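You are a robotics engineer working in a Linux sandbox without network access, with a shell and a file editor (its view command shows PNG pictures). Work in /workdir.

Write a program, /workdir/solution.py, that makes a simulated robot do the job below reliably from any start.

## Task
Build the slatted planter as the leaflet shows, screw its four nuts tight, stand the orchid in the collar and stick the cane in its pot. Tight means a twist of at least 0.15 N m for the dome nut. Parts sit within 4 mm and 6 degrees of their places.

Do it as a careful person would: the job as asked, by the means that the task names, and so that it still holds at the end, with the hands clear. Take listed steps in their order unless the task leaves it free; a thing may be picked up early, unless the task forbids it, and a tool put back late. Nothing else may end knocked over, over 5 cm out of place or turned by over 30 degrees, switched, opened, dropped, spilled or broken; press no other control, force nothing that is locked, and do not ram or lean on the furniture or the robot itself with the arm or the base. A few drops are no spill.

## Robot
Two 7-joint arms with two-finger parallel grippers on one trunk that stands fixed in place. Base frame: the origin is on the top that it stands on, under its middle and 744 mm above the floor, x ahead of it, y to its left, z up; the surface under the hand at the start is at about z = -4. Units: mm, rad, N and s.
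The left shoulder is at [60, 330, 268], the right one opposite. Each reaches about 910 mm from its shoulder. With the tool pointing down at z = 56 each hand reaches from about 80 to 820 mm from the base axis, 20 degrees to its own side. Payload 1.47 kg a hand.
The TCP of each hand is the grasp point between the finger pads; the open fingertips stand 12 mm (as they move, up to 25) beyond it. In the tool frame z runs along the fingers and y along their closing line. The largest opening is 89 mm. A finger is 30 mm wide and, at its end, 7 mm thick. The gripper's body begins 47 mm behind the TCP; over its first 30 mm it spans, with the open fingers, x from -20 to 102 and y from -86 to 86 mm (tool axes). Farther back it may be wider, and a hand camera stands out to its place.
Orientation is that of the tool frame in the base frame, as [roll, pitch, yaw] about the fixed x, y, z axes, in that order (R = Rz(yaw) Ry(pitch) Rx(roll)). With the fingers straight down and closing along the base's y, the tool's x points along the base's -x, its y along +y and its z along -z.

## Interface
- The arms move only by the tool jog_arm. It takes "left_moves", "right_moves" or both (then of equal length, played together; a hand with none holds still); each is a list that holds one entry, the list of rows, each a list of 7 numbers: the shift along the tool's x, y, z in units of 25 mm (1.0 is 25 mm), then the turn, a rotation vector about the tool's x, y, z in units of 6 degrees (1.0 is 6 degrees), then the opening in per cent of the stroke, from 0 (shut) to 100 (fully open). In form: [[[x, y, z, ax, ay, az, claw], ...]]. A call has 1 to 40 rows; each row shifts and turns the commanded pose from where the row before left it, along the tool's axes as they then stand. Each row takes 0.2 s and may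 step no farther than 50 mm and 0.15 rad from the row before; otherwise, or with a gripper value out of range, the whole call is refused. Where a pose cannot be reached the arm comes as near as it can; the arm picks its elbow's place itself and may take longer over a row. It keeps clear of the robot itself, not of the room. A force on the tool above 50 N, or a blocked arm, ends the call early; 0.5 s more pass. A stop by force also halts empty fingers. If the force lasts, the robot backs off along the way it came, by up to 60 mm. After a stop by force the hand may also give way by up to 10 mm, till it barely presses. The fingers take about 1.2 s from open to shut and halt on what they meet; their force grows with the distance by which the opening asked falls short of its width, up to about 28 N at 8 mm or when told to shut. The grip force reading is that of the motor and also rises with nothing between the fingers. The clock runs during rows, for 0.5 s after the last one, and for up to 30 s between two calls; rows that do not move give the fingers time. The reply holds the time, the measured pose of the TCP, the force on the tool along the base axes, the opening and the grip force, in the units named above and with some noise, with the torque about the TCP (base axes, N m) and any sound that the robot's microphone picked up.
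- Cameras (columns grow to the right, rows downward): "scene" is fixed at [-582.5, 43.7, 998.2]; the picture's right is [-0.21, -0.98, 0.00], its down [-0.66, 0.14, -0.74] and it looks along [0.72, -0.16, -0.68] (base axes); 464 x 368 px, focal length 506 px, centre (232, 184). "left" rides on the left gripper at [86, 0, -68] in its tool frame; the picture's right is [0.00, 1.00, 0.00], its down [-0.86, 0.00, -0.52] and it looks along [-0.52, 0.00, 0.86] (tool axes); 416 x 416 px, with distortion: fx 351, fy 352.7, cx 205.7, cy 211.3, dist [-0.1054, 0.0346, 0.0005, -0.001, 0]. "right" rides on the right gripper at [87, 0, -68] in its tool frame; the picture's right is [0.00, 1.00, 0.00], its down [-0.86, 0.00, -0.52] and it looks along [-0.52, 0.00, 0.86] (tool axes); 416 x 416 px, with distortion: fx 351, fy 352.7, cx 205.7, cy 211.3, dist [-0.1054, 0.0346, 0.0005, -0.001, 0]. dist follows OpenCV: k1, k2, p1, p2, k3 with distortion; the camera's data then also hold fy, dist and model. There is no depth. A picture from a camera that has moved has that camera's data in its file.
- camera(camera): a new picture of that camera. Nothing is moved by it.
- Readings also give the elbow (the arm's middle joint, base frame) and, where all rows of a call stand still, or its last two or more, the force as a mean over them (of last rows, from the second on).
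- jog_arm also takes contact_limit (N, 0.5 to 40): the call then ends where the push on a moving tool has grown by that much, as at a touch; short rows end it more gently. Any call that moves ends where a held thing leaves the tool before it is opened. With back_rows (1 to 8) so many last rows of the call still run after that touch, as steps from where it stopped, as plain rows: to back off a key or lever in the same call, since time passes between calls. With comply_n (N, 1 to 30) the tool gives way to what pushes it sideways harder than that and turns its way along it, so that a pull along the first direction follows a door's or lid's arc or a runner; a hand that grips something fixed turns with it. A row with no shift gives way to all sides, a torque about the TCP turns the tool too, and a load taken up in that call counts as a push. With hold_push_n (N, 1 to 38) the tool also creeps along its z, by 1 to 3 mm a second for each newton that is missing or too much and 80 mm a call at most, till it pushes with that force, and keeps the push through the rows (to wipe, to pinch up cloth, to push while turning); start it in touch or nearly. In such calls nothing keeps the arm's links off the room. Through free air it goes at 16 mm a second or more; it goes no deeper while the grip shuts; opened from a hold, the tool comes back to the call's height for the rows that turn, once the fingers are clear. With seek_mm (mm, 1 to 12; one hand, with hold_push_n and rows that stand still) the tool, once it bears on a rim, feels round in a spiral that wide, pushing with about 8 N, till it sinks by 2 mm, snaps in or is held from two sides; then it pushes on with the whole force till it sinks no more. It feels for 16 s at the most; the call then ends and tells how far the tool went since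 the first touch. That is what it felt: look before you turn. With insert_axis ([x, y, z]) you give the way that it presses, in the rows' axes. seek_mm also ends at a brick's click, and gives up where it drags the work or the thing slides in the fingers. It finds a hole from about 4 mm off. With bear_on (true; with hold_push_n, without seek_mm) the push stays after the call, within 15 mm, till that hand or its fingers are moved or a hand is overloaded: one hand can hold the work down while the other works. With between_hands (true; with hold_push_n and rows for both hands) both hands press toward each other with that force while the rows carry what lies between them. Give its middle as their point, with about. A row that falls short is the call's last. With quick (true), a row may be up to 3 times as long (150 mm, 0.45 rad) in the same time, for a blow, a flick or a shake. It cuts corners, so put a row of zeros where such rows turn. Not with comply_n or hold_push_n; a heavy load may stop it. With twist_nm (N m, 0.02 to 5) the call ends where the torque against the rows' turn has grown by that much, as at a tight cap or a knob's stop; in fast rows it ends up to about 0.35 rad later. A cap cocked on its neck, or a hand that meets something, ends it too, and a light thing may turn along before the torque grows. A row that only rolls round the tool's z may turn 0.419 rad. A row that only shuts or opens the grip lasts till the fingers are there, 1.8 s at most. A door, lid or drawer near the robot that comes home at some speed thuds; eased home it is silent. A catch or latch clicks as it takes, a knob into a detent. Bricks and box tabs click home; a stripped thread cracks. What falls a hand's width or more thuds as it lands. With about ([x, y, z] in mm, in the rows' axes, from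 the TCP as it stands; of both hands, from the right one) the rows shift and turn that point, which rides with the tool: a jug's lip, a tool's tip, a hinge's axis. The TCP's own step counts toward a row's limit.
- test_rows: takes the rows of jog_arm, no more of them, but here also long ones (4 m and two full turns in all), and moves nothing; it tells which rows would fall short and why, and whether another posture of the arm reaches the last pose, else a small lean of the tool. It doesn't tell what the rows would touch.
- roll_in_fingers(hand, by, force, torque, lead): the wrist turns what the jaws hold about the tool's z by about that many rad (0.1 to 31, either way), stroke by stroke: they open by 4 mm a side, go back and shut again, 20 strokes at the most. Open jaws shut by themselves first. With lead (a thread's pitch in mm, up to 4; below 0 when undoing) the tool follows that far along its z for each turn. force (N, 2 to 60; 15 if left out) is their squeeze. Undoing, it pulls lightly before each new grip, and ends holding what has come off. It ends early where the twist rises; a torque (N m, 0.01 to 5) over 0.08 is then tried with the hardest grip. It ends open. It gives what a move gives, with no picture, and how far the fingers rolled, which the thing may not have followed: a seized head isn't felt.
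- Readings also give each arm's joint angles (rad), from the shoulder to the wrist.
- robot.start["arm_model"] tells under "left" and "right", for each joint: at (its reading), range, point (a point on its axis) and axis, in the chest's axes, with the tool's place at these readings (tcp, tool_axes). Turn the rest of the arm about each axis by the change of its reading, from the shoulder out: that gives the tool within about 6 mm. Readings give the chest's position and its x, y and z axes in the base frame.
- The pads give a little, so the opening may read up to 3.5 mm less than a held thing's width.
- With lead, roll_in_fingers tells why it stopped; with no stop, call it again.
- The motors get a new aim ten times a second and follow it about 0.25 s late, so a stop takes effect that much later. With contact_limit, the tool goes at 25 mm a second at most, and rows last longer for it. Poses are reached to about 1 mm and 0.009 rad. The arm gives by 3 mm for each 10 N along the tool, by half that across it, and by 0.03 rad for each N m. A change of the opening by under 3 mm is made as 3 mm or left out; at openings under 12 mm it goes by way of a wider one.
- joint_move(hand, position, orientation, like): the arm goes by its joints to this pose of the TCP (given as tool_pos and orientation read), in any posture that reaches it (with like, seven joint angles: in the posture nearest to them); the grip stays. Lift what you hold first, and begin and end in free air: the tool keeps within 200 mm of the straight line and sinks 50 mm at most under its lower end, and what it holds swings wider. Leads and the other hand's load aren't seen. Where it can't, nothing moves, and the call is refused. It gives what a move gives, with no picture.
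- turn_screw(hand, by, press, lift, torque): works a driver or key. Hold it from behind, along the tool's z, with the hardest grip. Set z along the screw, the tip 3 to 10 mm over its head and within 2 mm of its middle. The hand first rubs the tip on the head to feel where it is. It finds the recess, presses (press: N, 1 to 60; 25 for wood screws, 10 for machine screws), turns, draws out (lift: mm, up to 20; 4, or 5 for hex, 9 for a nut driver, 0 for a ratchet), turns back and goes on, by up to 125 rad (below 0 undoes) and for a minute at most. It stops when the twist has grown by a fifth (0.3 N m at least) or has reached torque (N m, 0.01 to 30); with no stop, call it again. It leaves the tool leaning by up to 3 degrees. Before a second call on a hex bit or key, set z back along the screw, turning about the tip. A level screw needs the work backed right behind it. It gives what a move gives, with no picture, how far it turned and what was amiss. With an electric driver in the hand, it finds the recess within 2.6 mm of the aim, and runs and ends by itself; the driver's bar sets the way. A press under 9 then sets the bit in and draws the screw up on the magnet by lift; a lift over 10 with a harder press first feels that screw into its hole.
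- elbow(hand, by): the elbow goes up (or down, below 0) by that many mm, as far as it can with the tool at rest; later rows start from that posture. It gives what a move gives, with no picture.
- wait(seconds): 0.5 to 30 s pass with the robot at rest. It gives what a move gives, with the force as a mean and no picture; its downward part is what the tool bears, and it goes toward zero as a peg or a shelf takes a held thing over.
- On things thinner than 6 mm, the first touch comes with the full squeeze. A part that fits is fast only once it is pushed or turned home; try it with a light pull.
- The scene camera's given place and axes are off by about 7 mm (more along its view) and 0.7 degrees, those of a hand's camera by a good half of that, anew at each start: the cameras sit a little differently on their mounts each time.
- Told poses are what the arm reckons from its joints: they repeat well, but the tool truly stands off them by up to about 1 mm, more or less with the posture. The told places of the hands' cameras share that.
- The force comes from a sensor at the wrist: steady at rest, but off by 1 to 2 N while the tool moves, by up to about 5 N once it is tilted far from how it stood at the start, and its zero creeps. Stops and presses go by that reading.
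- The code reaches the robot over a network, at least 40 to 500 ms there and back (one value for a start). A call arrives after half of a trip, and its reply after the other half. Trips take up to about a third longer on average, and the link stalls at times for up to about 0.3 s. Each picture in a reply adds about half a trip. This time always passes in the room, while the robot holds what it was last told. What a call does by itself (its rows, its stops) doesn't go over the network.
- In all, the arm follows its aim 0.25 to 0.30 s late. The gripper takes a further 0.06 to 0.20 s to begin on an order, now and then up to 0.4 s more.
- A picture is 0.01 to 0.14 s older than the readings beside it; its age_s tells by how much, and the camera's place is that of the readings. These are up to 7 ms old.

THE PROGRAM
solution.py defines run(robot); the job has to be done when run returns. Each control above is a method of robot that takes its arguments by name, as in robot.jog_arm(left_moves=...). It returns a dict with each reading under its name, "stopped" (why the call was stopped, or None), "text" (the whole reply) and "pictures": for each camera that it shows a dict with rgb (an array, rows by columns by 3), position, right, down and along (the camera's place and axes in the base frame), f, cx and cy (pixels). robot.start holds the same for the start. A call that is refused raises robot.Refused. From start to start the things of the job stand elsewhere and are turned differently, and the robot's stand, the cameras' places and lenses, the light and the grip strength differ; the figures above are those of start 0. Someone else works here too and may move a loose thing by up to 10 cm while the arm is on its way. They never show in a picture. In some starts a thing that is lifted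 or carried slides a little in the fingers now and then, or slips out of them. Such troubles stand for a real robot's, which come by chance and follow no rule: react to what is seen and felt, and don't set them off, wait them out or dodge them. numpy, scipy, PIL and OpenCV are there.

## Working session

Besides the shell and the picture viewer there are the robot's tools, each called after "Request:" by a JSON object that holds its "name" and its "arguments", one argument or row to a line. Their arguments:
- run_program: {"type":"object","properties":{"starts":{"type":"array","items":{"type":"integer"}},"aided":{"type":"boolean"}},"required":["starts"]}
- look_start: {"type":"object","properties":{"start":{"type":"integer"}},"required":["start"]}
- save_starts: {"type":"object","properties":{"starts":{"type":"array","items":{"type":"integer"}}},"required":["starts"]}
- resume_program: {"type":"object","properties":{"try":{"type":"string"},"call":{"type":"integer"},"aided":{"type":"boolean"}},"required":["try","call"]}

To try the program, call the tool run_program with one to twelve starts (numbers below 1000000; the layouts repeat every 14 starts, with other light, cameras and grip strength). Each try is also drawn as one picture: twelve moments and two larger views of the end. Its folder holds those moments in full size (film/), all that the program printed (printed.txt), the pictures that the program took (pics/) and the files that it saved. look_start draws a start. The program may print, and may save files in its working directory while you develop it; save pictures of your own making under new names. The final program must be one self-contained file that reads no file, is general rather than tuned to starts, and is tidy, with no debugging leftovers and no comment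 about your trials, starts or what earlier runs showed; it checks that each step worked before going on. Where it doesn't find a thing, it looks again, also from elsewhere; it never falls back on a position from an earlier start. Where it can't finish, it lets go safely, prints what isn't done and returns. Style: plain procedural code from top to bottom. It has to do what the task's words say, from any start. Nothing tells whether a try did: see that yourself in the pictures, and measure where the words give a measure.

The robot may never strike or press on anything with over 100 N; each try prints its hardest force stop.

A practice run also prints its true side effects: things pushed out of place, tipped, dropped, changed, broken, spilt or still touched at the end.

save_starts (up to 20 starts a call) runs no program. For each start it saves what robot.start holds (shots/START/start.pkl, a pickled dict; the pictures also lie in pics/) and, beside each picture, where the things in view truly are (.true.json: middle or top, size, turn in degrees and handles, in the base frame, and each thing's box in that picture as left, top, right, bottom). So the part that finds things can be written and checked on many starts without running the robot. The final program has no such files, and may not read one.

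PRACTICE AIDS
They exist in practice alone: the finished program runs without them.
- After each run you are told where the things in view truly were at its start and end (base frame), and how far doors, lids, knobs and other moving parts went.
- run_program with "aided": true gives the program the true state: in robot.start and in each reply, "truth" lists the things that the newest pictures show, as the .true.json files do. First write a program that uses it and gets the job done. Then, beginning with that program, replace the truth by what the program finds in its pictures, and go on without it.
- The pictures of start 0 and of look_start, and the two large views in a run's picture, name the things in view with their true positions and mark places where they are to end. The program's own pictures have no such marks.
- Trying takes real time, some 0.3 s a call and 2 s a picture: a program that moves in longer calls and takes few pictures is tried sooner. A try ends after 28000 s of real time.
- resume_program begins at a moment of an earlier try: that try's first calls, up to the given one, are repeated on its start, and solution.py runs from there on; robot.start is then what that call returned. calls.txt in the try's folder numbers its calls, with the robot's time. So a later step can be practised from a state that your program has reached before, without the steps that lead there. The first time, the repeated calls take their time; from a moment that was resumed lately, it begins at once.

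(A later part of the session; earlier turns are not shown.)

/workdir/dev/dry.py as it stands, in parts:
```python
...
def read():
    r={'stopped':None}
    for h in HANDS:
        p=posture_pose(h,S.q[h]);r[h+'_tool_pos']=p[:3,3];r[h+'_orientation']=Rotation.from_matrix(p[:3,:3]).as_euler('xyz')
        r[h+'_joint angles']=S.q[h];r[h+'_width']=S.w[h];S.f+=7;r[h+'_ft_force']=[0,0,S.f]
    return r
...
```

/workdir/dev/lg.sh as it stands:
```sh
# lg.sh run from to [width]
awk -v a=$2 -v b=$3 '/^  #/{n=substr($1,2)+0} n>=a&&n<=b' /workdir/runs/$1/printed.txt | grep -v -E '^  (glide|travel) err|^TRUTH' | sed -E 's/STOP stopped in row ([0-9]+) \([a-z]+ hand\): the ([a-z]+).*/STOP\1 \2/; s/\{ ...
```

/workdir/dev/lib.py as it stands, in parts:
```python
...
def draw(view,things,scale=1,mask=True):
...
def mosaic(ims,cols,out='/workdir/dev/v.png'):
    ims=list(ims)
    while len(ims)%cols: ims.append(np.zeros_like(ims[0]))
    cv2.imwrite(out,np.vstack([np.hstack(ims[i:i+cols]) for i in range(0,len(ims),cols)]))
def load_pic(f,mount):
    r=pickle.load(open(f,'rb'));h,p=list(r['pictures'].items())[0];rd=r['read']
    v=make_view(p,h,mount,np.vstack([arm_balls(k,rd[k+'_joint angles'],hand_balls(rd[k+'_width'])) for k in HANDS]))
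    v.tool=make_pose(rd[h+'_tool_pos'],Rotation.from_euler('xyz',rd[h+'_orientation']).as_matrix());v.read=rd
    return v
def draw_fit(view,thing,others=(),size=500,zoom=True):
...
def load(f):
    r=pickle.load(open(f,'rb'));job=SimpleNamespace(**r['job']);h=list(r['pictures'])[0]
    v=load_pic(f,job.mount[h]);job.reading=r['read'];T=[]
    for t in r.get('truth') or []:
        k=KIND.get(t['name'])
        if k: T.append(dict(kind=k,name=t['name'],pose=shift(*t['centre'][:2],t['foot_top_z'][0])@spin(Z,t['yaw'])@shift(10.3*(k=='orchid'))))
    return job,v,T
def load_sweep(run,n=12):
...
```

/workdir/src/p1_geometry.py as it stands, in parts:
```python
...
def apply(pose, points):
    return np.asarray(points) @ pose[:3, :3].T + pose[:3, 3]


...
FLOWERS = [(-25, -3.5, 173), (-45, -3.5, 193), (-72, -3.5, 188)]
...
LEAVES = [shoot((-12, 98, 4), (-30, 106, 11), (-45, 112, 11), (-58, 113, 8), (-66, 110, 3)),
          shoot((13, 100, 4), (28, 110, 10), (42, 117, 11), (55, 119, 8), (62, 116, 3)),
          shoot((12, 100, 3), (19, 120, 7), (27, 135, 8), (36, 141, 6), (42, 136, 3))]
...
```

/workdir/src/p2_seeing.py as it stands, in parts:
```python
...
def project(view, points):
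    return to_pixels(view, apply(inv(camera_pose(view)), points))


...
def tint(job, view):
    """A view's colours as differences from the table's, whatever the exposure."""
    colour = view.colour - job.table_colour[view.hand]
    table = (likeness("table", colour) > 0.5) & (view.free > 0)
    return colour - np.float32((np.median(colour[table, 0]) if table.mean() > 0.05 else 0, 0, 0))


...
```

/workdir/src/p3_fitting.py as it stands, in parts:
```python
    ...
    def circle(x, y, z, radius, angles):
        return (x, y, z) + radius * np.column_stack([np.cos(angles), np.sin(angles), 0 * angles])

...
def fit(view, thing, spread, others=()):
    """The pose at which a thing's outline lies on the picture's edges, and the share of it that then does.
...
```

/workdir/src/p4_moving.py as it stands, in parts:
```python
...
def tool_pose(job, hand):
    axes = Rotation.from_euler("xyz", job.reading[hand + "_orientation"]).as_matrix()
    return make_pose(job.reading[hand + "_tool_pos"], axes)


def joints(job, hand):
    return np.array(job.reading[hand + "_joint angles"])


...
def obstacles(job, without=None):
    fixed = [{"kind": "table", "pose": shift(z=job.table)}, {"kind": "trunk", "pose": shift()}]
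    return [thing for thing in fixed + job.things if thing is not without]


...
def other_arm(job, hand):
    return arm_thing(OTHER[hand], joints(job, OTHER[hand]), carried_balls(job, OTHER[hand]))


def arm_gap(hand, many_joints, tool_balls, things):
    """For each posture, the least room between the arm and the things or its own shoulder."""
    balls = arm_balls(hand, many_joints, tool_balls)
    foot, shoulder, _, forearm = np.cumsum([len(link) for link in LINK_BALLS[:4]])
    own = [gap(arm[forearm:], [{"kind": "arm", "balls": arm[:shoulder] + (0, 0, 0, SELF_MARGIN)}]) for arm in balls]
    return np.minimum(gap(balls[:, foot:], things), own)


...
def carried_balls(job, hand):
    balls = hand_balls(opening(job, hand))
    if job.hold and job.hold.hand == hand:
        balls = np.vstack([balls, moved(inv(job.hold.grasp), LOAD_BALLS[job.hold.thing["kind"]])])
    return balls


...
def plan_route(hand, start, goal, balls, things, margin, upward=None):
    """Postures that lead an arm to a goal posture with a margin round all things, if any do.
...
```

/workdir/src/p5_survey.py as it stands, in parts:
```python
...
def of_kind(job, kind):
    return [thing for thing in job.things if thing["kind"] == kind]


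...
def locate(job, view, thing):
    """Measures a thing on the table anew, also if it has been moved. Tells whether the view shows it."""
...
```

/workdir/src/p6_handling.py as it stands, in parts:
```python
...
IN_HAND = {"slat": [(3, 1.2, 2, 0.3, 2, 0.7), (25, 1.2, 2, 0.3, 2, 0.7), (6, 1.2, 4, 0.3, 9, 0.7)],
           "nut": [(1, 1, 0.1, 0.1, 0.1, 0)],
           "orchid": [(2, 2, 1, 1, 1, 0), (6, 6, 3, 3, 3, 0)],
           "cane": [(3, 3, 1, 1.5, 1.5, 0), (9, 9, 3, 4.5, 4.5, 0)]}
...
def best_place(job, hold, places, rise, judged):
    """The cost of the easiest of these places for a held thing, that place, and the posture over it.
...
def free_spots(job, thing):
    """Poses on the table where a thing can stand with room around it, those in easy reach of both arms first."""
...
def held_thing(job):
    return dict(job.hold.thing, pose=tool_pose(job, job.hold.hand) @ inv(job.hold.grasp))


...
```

```bash
cd /workdir && bash dev/lg.sh 020_start32 723 765 150 | sed -E 's/ M \[[^]]*\] q7 [-0-9.]+//' | cut -c1-110 | awk 'NR<8||NR>14' | head -42; cd dev; cat > t44.py <<'E'
from lib import *
ims=[]
for s,n in [(32,713),(32,715),(32,718),(32,721)]:
    job,v,T=load(f'/workdir/runs/020_start{s}/v{n:04d}.pkl')
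    ims.append(draw(v,[],1,False))
fs=sorted(glob.glob('/workdir/runs/020_start38/v*.pkl'))[:12]
S=[cv2.resize(draw(load_pic(f,np.zeros(6)),[],1,False),(208,208),interpolation=cv2.INTER_AREA) for f in fs]
S+=[S[0]*0]*4
ims+=[np.vstack([np.hstack(S[i:i+2]),np.hstack(S[i+2:i+4])]) for i in (0,4,8)]
ims.append(cv2.resize(cv2.imread(sorted(glob.glob('/workdir/runs/020_start38/film/*'))[0]),(416,416)))
mosaic(ims,4)
E
python3 t44.py
```

```text
 #723 jog_a l [530.3 -20.9 257.9] F [0.4, -0.2, -0.8] w 14.0 27.7 CL3 STOP8 force
 #724 jog_a l [529.3 -19.1 261.1] F [0.3, -0.3, -1.8] w 14.0 27.7 
 #725 jog_a l [529.8 -19.5 258.1] F [0.2, -0.2, -1.1] w 14.0 27.5 CL3 STOP6 force
 #726 jog_a l [530.5 -21.3 260.4] F [-0.3, -0.4, -1.8] w 14.0 27.7 
 #727 jog_a l [530.2 -21.9 257.8] F [0.1, -0.4, -1.0] w 14.0 27.5 CL3 STOP6 force
 #728 jog_a l [531.8 -18.6 260.8] F [0.0, -0.2, -1.8] w 14.0 27.9 
 #729 jog_a l [532.2 -18.8 257.9] F [0.1, -0.1, -1.0] w 14.0 28.3 CL3 STOP6 force
 #737 pic
 fit cane (546.8 -57.5 143.0 h-67.9 t0.7) d[ 2.98 -0.33 -0.09 -0.36 -0.28 -0. ] share 0.57
 fit cane (545.3 -66.4 145.7 h-67.9 t4.5) d[10.62 -5.1 2.57 2.72 -3.63 -0. ] share 0.76
 fit frame (547.2 -57.8 1.0 h112.2 t0.0) d[ 0.2 -0.05 -0.12 -0.02 -0.01 0.06] share 0.79
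 #738 jog_a l [540.5 -14.5 263.1] F [0.5, -0.1, -1.5] w 14.0 27.9 
 #739 jog_a l [540.7 -14.7 259.2] F [0.0, 0.2, -1.0] w 14.0 28.1 CL3 STOP8 force
 #740 jog_a l [539.8 -12.8 262.4] F [0.1, 0.1, -1.9] w 14.0 27.9 
 #741 jog_a l [539.5 -13.1 259.7] F [0.6, 0.0, -0.9] w 14.0 27.6 CL3 STOP6 force
 #742 jog_a l [539.8 -15.4 262.4] F [0.1, 0.2, -1.9] w 14.0 28.3 
 #743 jog_a l [540.1 -15.5 259.3] F [0.4, 0.0, -1.1] w 14.0 27.6 CL3 STOP7 force
 #744 jog_a l [541.6 -12.7 262.3] F [0.4, -0.3, -1.6] w 14.0 27.9 
 #745 jog_a l [541.5 -13.2 259.5] F [0.4, -0.2, -1.4] w 14.0 28.3 CL3 STOP6 force
 #746 jog_a l [538.4 -14.4 262.4] F [0.0, -0.4, -1.6] w 14.0 28.1 
 #747 jog_a l [539.3 -14.3 259.3] F [0.1, 0.1, -0.5] w 14.0 28.5 CL3 STOP7 force
 #748 jog_a l [541.4 -15.5 262.2] F [0.2, -0.2, -1.9] w 14.0 28.1 
 #749 jog_a l [542.1 -15.5 259.2] F [0.2, -0.2, -1.5] w 14.0 28.0 CL3 STOP6 force
 #750 jog_a l [540. -11.3 262.6] F [0.4, -0.2, -2.1] w 14.0 28.3 
 #751 jog_a l [540.3 -11.2 259.4] F [0.6, -0.4, -0.8] w 14.0 27.6 CL3 STOP6 force
 #752 jog_a l [539.5 -11.5 279.8] F [0.6, -0.2, -1.9] w 14.0 28.0 
 #753 pic
 fit cane (546.4 -56.3 143.0 h-67.8 t1.7) d[ 2.21 -1.06 -0.12 0.23 1.46 -0. ] share 0.50
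 fit cane (551.8 -45.0 144.1 h-67.8 t2.2) d[-6.15 8.22 0.98 2.23 -0.78 -0. ] share 0.55
Trouble with the cane: the cane does not show in the fingers
 #754 jog_a l [539.4 -11.5 299.4] F [-0.1, 0.1, -1.7] w 14.0 27.3 
 #755 jog_a l [538.9 -11.8 319.8] F [0.2, -0.2, -1.9] w 14.0 27.7 
 #756 jog_a l [538.6 -11.7 339.6] F [0.2, 0.0, -1.7] w 14.0 27.7 
 #757 jog_a l [538.6 -11.7 359.3] F [0.5, 0.0, -1.9] w 14.0 27.9 
 #758 joint l [695.1 97.9 334. ] F [0.1, 0.0, -1.7] w 14.0 27.3 
 #759 joint l [830.4 208.4 184.5] F [0.3, -0.7, -1.4] w 14.0 28.3 
 #760 jog_a l [830. 208. 171.4] F [0.4, -0.4, -1.5] w 13.5 28.0 CL4 STOP7 force
 #761 jog_a l [830.3 208. 171.6] F [0.1, -0.4, -0.8] w 13.5 28.2 CL3 STOP4 force
 #762 jog_a l [830.4 207.9 170. ] F [0.5, -0.2, -1.8] w 29.6 0.2 {'heard': 'thud'}
 NEWPOS orchid cane [781.0, 192.0, 7.0] -85.0 90 [14.0, 14.0, 130.0]
 #763 jog_a l [793.7 207.3 247.2] F [0.3, -0.2, -1.5] w 29.6 0.1 
 #764 joint l [549.1 391.1 440.5] F [0.6, -0.2, -1.9] w 29.6 0.2 
```

View /workdir/dev/v.png

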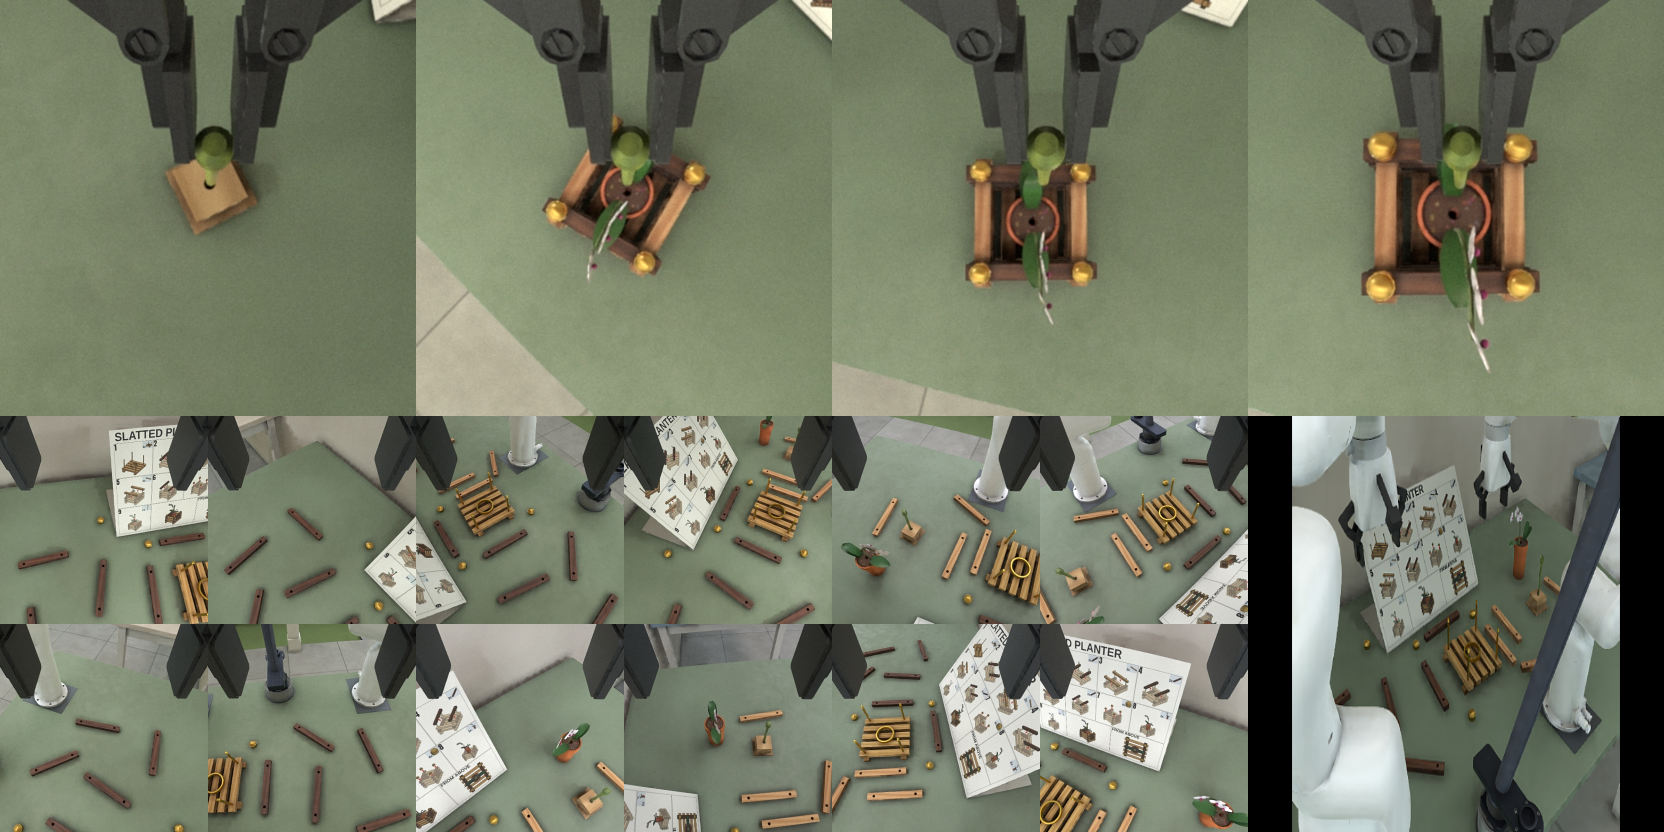

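```bash
cd /workdir/dev && for f in ../runs/0*/printed.txt; do awk -v f=$f '/^STEP 16/{p=1} p&&/best_hold/{g=$(NF-1)} p&&/contact_limit.: 3/{n++} p&&/ pic/{k=$1} p&&/fit cane/{s=s" "k":"$(NF-1)} END{if(p)print substr(f,9,11),g,n,s}' $f; done | cut -c1-150; cat > t45.py <<'E'
from lib import *
import re
ims=[]
for s,ks in [(32,(1,4)),(26,(0,1,3)),(35,(3,)),(37,(3,)),(39,(3,))]:
    t=open(f'/workdir/runs/020_start{s}/printed.txt').read().split('STEP 16')[1]
    ns=re.findall(r'#(\d+) pic',t)
    for k in ks:
        job,v,T=load(f'/workdir/runs/020_start{s}/v{int(ns[k]):04d}.pkl')
        c=held_thing(job) if job.hold else of_kind(job,'cane')[0]
        if not job.hold: locate(job,v,c)
        c['pose'],sh=fit(v,c,IN_HAND['cane'][0],[job.frame])
        ims.append(draw_fit(v,c,size=400))
mosaic(ims,4)
E
python3 t45.py
```

```text
014_start3/ t0.0) 2  #247:0.97 #254:0.88 #257:0.68
015_start14 t20.0) 2  #296:0.88 #303:0.97 #306:0.85 #313:0.86
015_start16 t0.0)   #282:0.97 #315:0.94 #317:0.97 #319:0.97 #321:0.97 #323:0.96 #325:0.98 #327:0.97 #329:0.95 #355:0.91 #357:0.96 #359:0.94 #361:0.97 
015_start17 t0.0) 4  #332:0.96 #339:0.85 #342:0.78 #353:0.73
015_start19 t0.0) 2  #343:0.97 #350:0.90 #353:0.71 #360:0.85
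015_start23 t0.0) 2  #373:0.94 #380:0.91 #383:0.87 #390:0.99
020_start26 t0.0) 3  #665:0.97 #671:0.94 #673:0.92 #676:0.73 #685:0.99
020_start32 t30.0) 15  #707:0.93 #713:0.96 #715:0.56 #715:0.67 #718:0.66 #718:0.63 #721:0.71 #737:0.57 #737:0.76 #753:0.50 #753:0.55 #781:0.21 #783:0.
020_start35 t0.0) 2  #633:0.90 #639:0.94 #641:0.88 #644:0.76 #651:0.90
020_start37 t0.0) 3  #842:0.97 #848:0.98 #850:0.88 #853:0.69 #853:0.41 #862:0.76
020_start39 t0.0) 2  #883:0.95 #889:0.92 #892:0.92 #895:0.83 #902:0.87
```

View /workdir/dev/v.png

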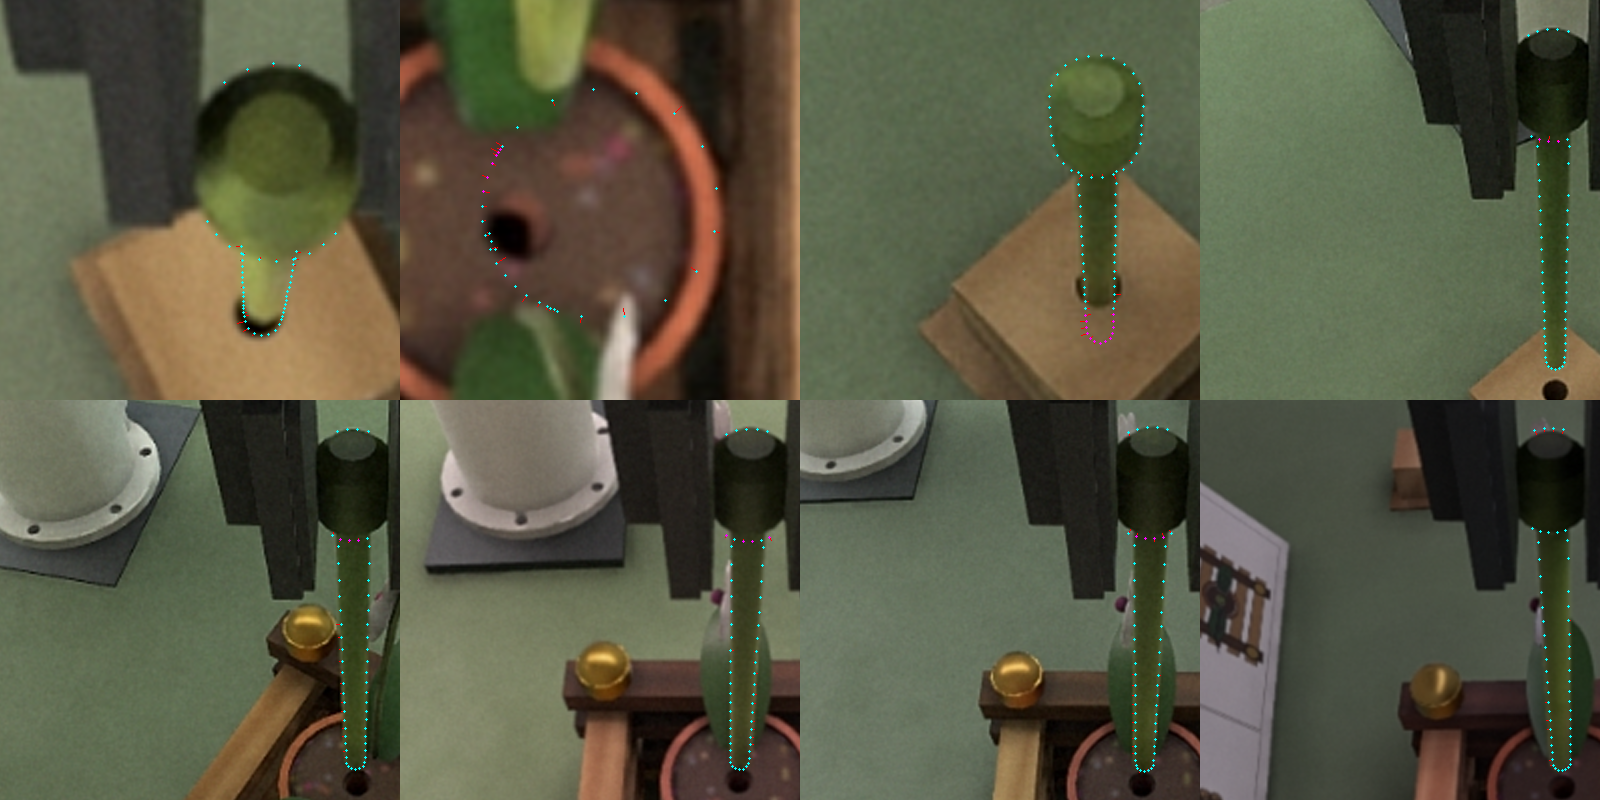

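```bash
cd /workdir/dev && cat > t46.py <<'E'
from lib import *
import re
for f in sorted(glob.glob('/workdir/runs/0*/printed.txt')):
    t=open(f).read()
    if 'STEP 16' not in t or 'STEP 15' not in t: continue
    s=t.split('STEP 15')[-1].split('STEP 16')[0]
    tr=[eval(l[6:]) for l in t.splitlines() if l.startswith('TRUTH')]
    o=[[x[2] for x in T if x[0]=='orchid'] for T in tr];fr=[[x[2] for x in T if x[0]==' frame'] for T in tr]
    print(f[14:25],'true0',[x for x in o if x][:1],'est',re.findall(r'fit orchid \(.* h(\S+)',s),'end',o[-2:],fr[-1:],re.findall(r'grasp \(.* h(\S+) t(\S+)\)',s)[-1])
fs=sorted(glob.glob('/workdir/runs/020_start38/v*.pkl'))
job,views,T=load_sweep('020_start38')
for k,(a,b) in {0:((330,130),(200,270)),3:((130,230),(100,330)),7:((30,250),(300,130)),10:((380,250),(60,300)),11:((200,100),(380,330))}.items():
    c=tint(job,views[k])[::-1,::-1]
    g=lambda p:np.median(c[p[1]-12:p[1]+12,p[0]-12:p[0]+12].reshape(-1,3),0)
    print(k,views[k].hand,'paper',g(a),'table',g(b))
print(job.table_colour)
job,v,T=load(fs[-1])
h=job.hold;sp=free_spots(job,h.thing)[:60:3]
c,spot,over=best_place(job,h,sp,45,{});print(c,spot[:3,3],over,joints(job,'left'),joints(job,'right'),job.parked,tool_pose(job,'right')[:3,3])
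for t in [*obstacles(job),other_arm(job,'left')]:
    g=arm_gap('left',np.array([joints(job,'left'),over]),carried_balls(job,'left'),[t])
    if g.min()<30: print(t['kind'],g)
E
python3 t46.py
```

```text
014_start3/ true0 [[0.0]] est ['64.0', '-4.7'] end [[0.0], [0.0]] [[175.0]] ('180.0', '20.0')
015_start14 true0 [[-6.0]] est ['-6.0', '-0.0', '-51.9', '-51.2'] end [[-51.0], [-50.0]] [[-52.0]] ('180.0', '20.0')
015_start16 true0 [[-90.0]] est ['-92.0', '105.5', '105.3'] end [[-90.0], [106.0]] [[106.0]] ('180.0', '20.0')
015_start17 true0 [[62.0]] est ['60.0', '-4.3', '-4.4'] end [[-5.0], [-5.0]] [[176.0]] ('180.0', '20.0')
015_start19 true0 [[102.0]] est ['102.0', '-88.0', '-88.0'] end [[-88.0], [-88.0]] [[92.0]] ('180.0', '20.0')
015_start23 true0 [[-126.0]] est ['-132.0', '-146.0', '-2.6', '-2.8'] end [[18.0], [18.0]] [[177.0]] ('180.0', '40.0')
020_start26 true0 [[164.0]] est ['164.0', '164.0', '-18.8', '-18.4'] end [[-19.0], [-19.0]] [[161.0]] ('180.0', '20.0')
020_start32 true0 [[41.0]] est ['42.0', '40.0', '-90.0', '-90.0', '112.2', '112.0'] end [[41.0], [115.0]] [[112.0]] ('180.0', '20.0')
020_start35 true0 [[55.0]] est ['54.0', '54.0', '-2.0', '-1.9'] end [[0.0], [0.0]] [[-2.0]] ('180.0', '20.0')
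020_start37 true0 [[-125.0]] est ['-126.0', '-125.9', '-125.9', '-1.0', '-1.1'] end [[-1.0], [-1.0]] [[179.0]] ('180.0', '40.0')
020_start39 true0 [[167.0]] est ['166.0', '166.0', '78.3', '78.3'] end [[78.0], [78.0]] [[-102.0]] ('180.0', '20.0')
0 left paper [ 0.5   0.08 -0.13] table [-0.02 -0.    0.02]
3 left paper [ 0.03 -0.   -0.01] table [-0.12  0.01 -0.02]
7 right paper [-0.11 -0.03  0.02] table [ 0.09 -0.01 -0.01]
10 right paper [-0.01  0.14 -0.01] table [-0.15  0.29  0.15]
11 right paper [ 0.45  0.07 -0.12] table [-0.01 -0.02  0.02]
{'left': array([ 4.91, -0.09,  0.19], dtype=float32), 'right': array([ 4.91, -0.07,  0.14], dtype=float32)}
1.175006827756289 [600.   160.    -0.83] [ 0.24  0.49  0.06  1.86 -0.04  0.8  -0.46] [ 1.11  0.89  0.16  1.19 -0.14  1.08  1.22] [-1.13 -0.44 -0.13  1.88 -0.05  1.7   0.06] {'right'} [ 145.7 -648.6  430. ]
frame [23.84 60.  ]
```

```bash
cd /workdir/dev && cat > t47.py <<'E'
from lib import *
fs=sorted(glob.glob('/workdir/runs/020_start38/v*.pkl'))
job,v,T=load(fs[-1])
h=job.hold;sp=free_spots(job,h.thing)[:60:3]
c,spot,over=best_place(job,h,sp,45,{})
around=[*obstacles(job),other_arm(job,'left')]
for m in (30,12,4): print(m,plan_route('left',joints(job,'left'),over,carried_balls(job,'left'),around,m))
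print(len(sp),sp[0][:3,3])
th=held_thing(job);p,s=fit(v,th,IN_HAND['slat'][0]);h.grasp=inv(p)@tool_pose(job,'left')
c,spot,over=best_place(job,h,sp,45,{});print(c,spot[:3,3],over)
for m in (30,12,4): print(m,plan_route('left',joints(job,'left'),over,carried_balls(job,'left'),around,m))
for t in around:
    g=arm_gap('left',np.array([joints(job,'left'),over]),carried_balls(job,'left'),[t])
    if g.min()<30: print(t['kind'],g)
E
python3 t47.py; tail -22 ../runs/020_start38/printed.txt | cut -c1-150 | head -12
```

```text
30 [array([ 1.12,  0.8 ,  0.17,  0.96, -0.12,  1.38,  1.21]), array([ 0.24,  0.49,  0.06,  1.86, -0.04,  0.8 , -0.46])]
12 [array([ 1.01,  0.77,  0.19,  1.06, -0.37,  1.32,  1.5 ]), array([ 0.24,  0.49,  0.06,  1.86, -0.04,  0.8 , -0.46])]
4 [array([ 1.01,  0.77,  0.19,  1.06, -0.37,  1.32,  1.5 ]), array([ 0.24,  0.49,  0.06,  1.86, -0.04,  0.8 , -0.46])]
20 [560.   -40.    -0.83]
inf [560.   -40.    -0.83] None
  #209 566s joint l [ 301.5 -299.3  112.9] F [1.0, 0.2, -0.3] M [-0.04, 0.16, 0.0] q7 1.216 w 60.0 0.1 q [ 1.1   0.84  0.17  1.15 -0.13  1.16  1.22]  
  travel err [0.49 0.23 0.93] [0.3s]
  #210 pic
  fit slat (309.2 -300.7 -1.2 h176.9 t0.0) d[ 0.75  0.72 -0.4   0.    0.   -0.06] share 1.00 [0.1s]
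  #211 568s jog_a l [ 300.9 -298.9  111.8] F [-0.1, 0.2, -0.2] M [-0.03, -0.01, 0.0] q7 1.216 w 31.9 0.1 q    
  #212 569s jog_a l [ 299.8 -300.1   56.2] F [0.5, -0.1, -0.2] M [0.0, 0.08, 0.0] q7 1.223 w 31.9 0.0 q    
  glide err [-0.42  0.1  -0.37] [-0.09 -0.11 -0.08] [0.0s]
  #213 572s jog_a l [ 300.  -300.4   26.9] F [-0.1, 0.1, 0.3] M [-0.01, -0.02, -0.01] q7 1.225 w 31.9 0.1 q  {'contact_limit': 5}  
  glide err [-0.22 -0.2   0.33] [-0.21  0.   -0.08] [0.0s]
  #214 574s jog_a l [ 299.9 -300.2   26.6] F [0.2, 0.1, 0.3] M [-0.03, 0.03, 0.0] q7 1.225 w 18.1 28.5 q    
  #215 575s jog_a l [ 299.7 -300.    71.6] F [0.0, 0.3, -0.3] M [-0.04, 0.0, 0.0] q7 1.222 w 18.1 27.8 q    
  glide err [-0.52  0.2   0.03] [-0.09 -0.11 -0.08] [0.0s]Traceback (most recent call last):
  File "/workdir/dev/t47.py", line 11, in <module>
    for m in (30,12,4): print(m,plan_route('left',joints(job,'left'),over,carried_balls(job,'left'),around,m))
                                ~~~~~~~~~~^^^^^^^^^^^^^^^^^^^^^^^^^^^^^^^^^^^^^^^^^^^^^^^^^^^^^^^^^^^^^^^^^^^
  File "/workdir/src/p4_moving.py", line 122, in plan_route
    ends = np.array([start, goal])
ValueError: setting an array element with a sequence. The requested array has an inhomogeneous shape after 1 dimensions. The detected shape was (2,) + inhomogeneous part.
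```

```bash
cd /workdir/dev && cat > t48.py <<'E'
from lib import *
import re
ims=[]
for s in (26,37,35):
    t=open(f'/workdir/runs/020_start{s}/printed.txt').read().split('STEP 15')[1].split('STEP 16')[0]
    ns=re.findall(r'#(\d+) pic',t)
    for n in [ns[-4-(s==37)],ns[-3],ns[-2],ns[-1]]:
        job,v,T=load(f'/workdir/runs/020_start{s}/v{int(n):04d}.pkl')
        o=[t for t in T if t['kind']=='orchid']
        c=held_thing(job) if job.hold else o[0]
        c['pose'],sh=fit(v,c,(2,2,1,1,1,0),[job.frame])
        P=[project(v,apply(c['pose'],np.c_[L[:,0],L[:,2]*y,L[:,1]])) for L in LEAVES for y in (-1,1)]+[project(v,apply(c['pose'],FLOWERS))]
        u=np.vstack(P[:-1]);lo=u.mean(0)-np.ptp(u,axis=0).max()*.65;z=400/(np.ptp(u,axis=0).max()*1.3)
        im=cv2.warpAffine(v.lens['rgb'],np.array([[z,0,-lo[0]*z],[0,z,-lo[1]*z]]),(400,400),flags=cv2.INTER_CUBIC)
        for k,p in enumerate(P):
            for q in p: cv2.circle(im,tuple(((q-lo)*z).round().astype(int).tolist()),1,[(255,0,0),(255,255,0),(0,255,255),(0,0,255)][k//2],-1)
        ims.append(im[::-1,::-1,::-1])
mosaic(ims,4)
E
python3 t48.py
```

```text
Traceback (most recent call last):
  File "/workdir/dev/t48.py", line 7, in <module>
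    for n in [ns[-4-(s==37)],ns[-3],ns[-2],ns[-1]]:
              ~~^^^^^^^^^^^^
IndexError: list index out of range
```

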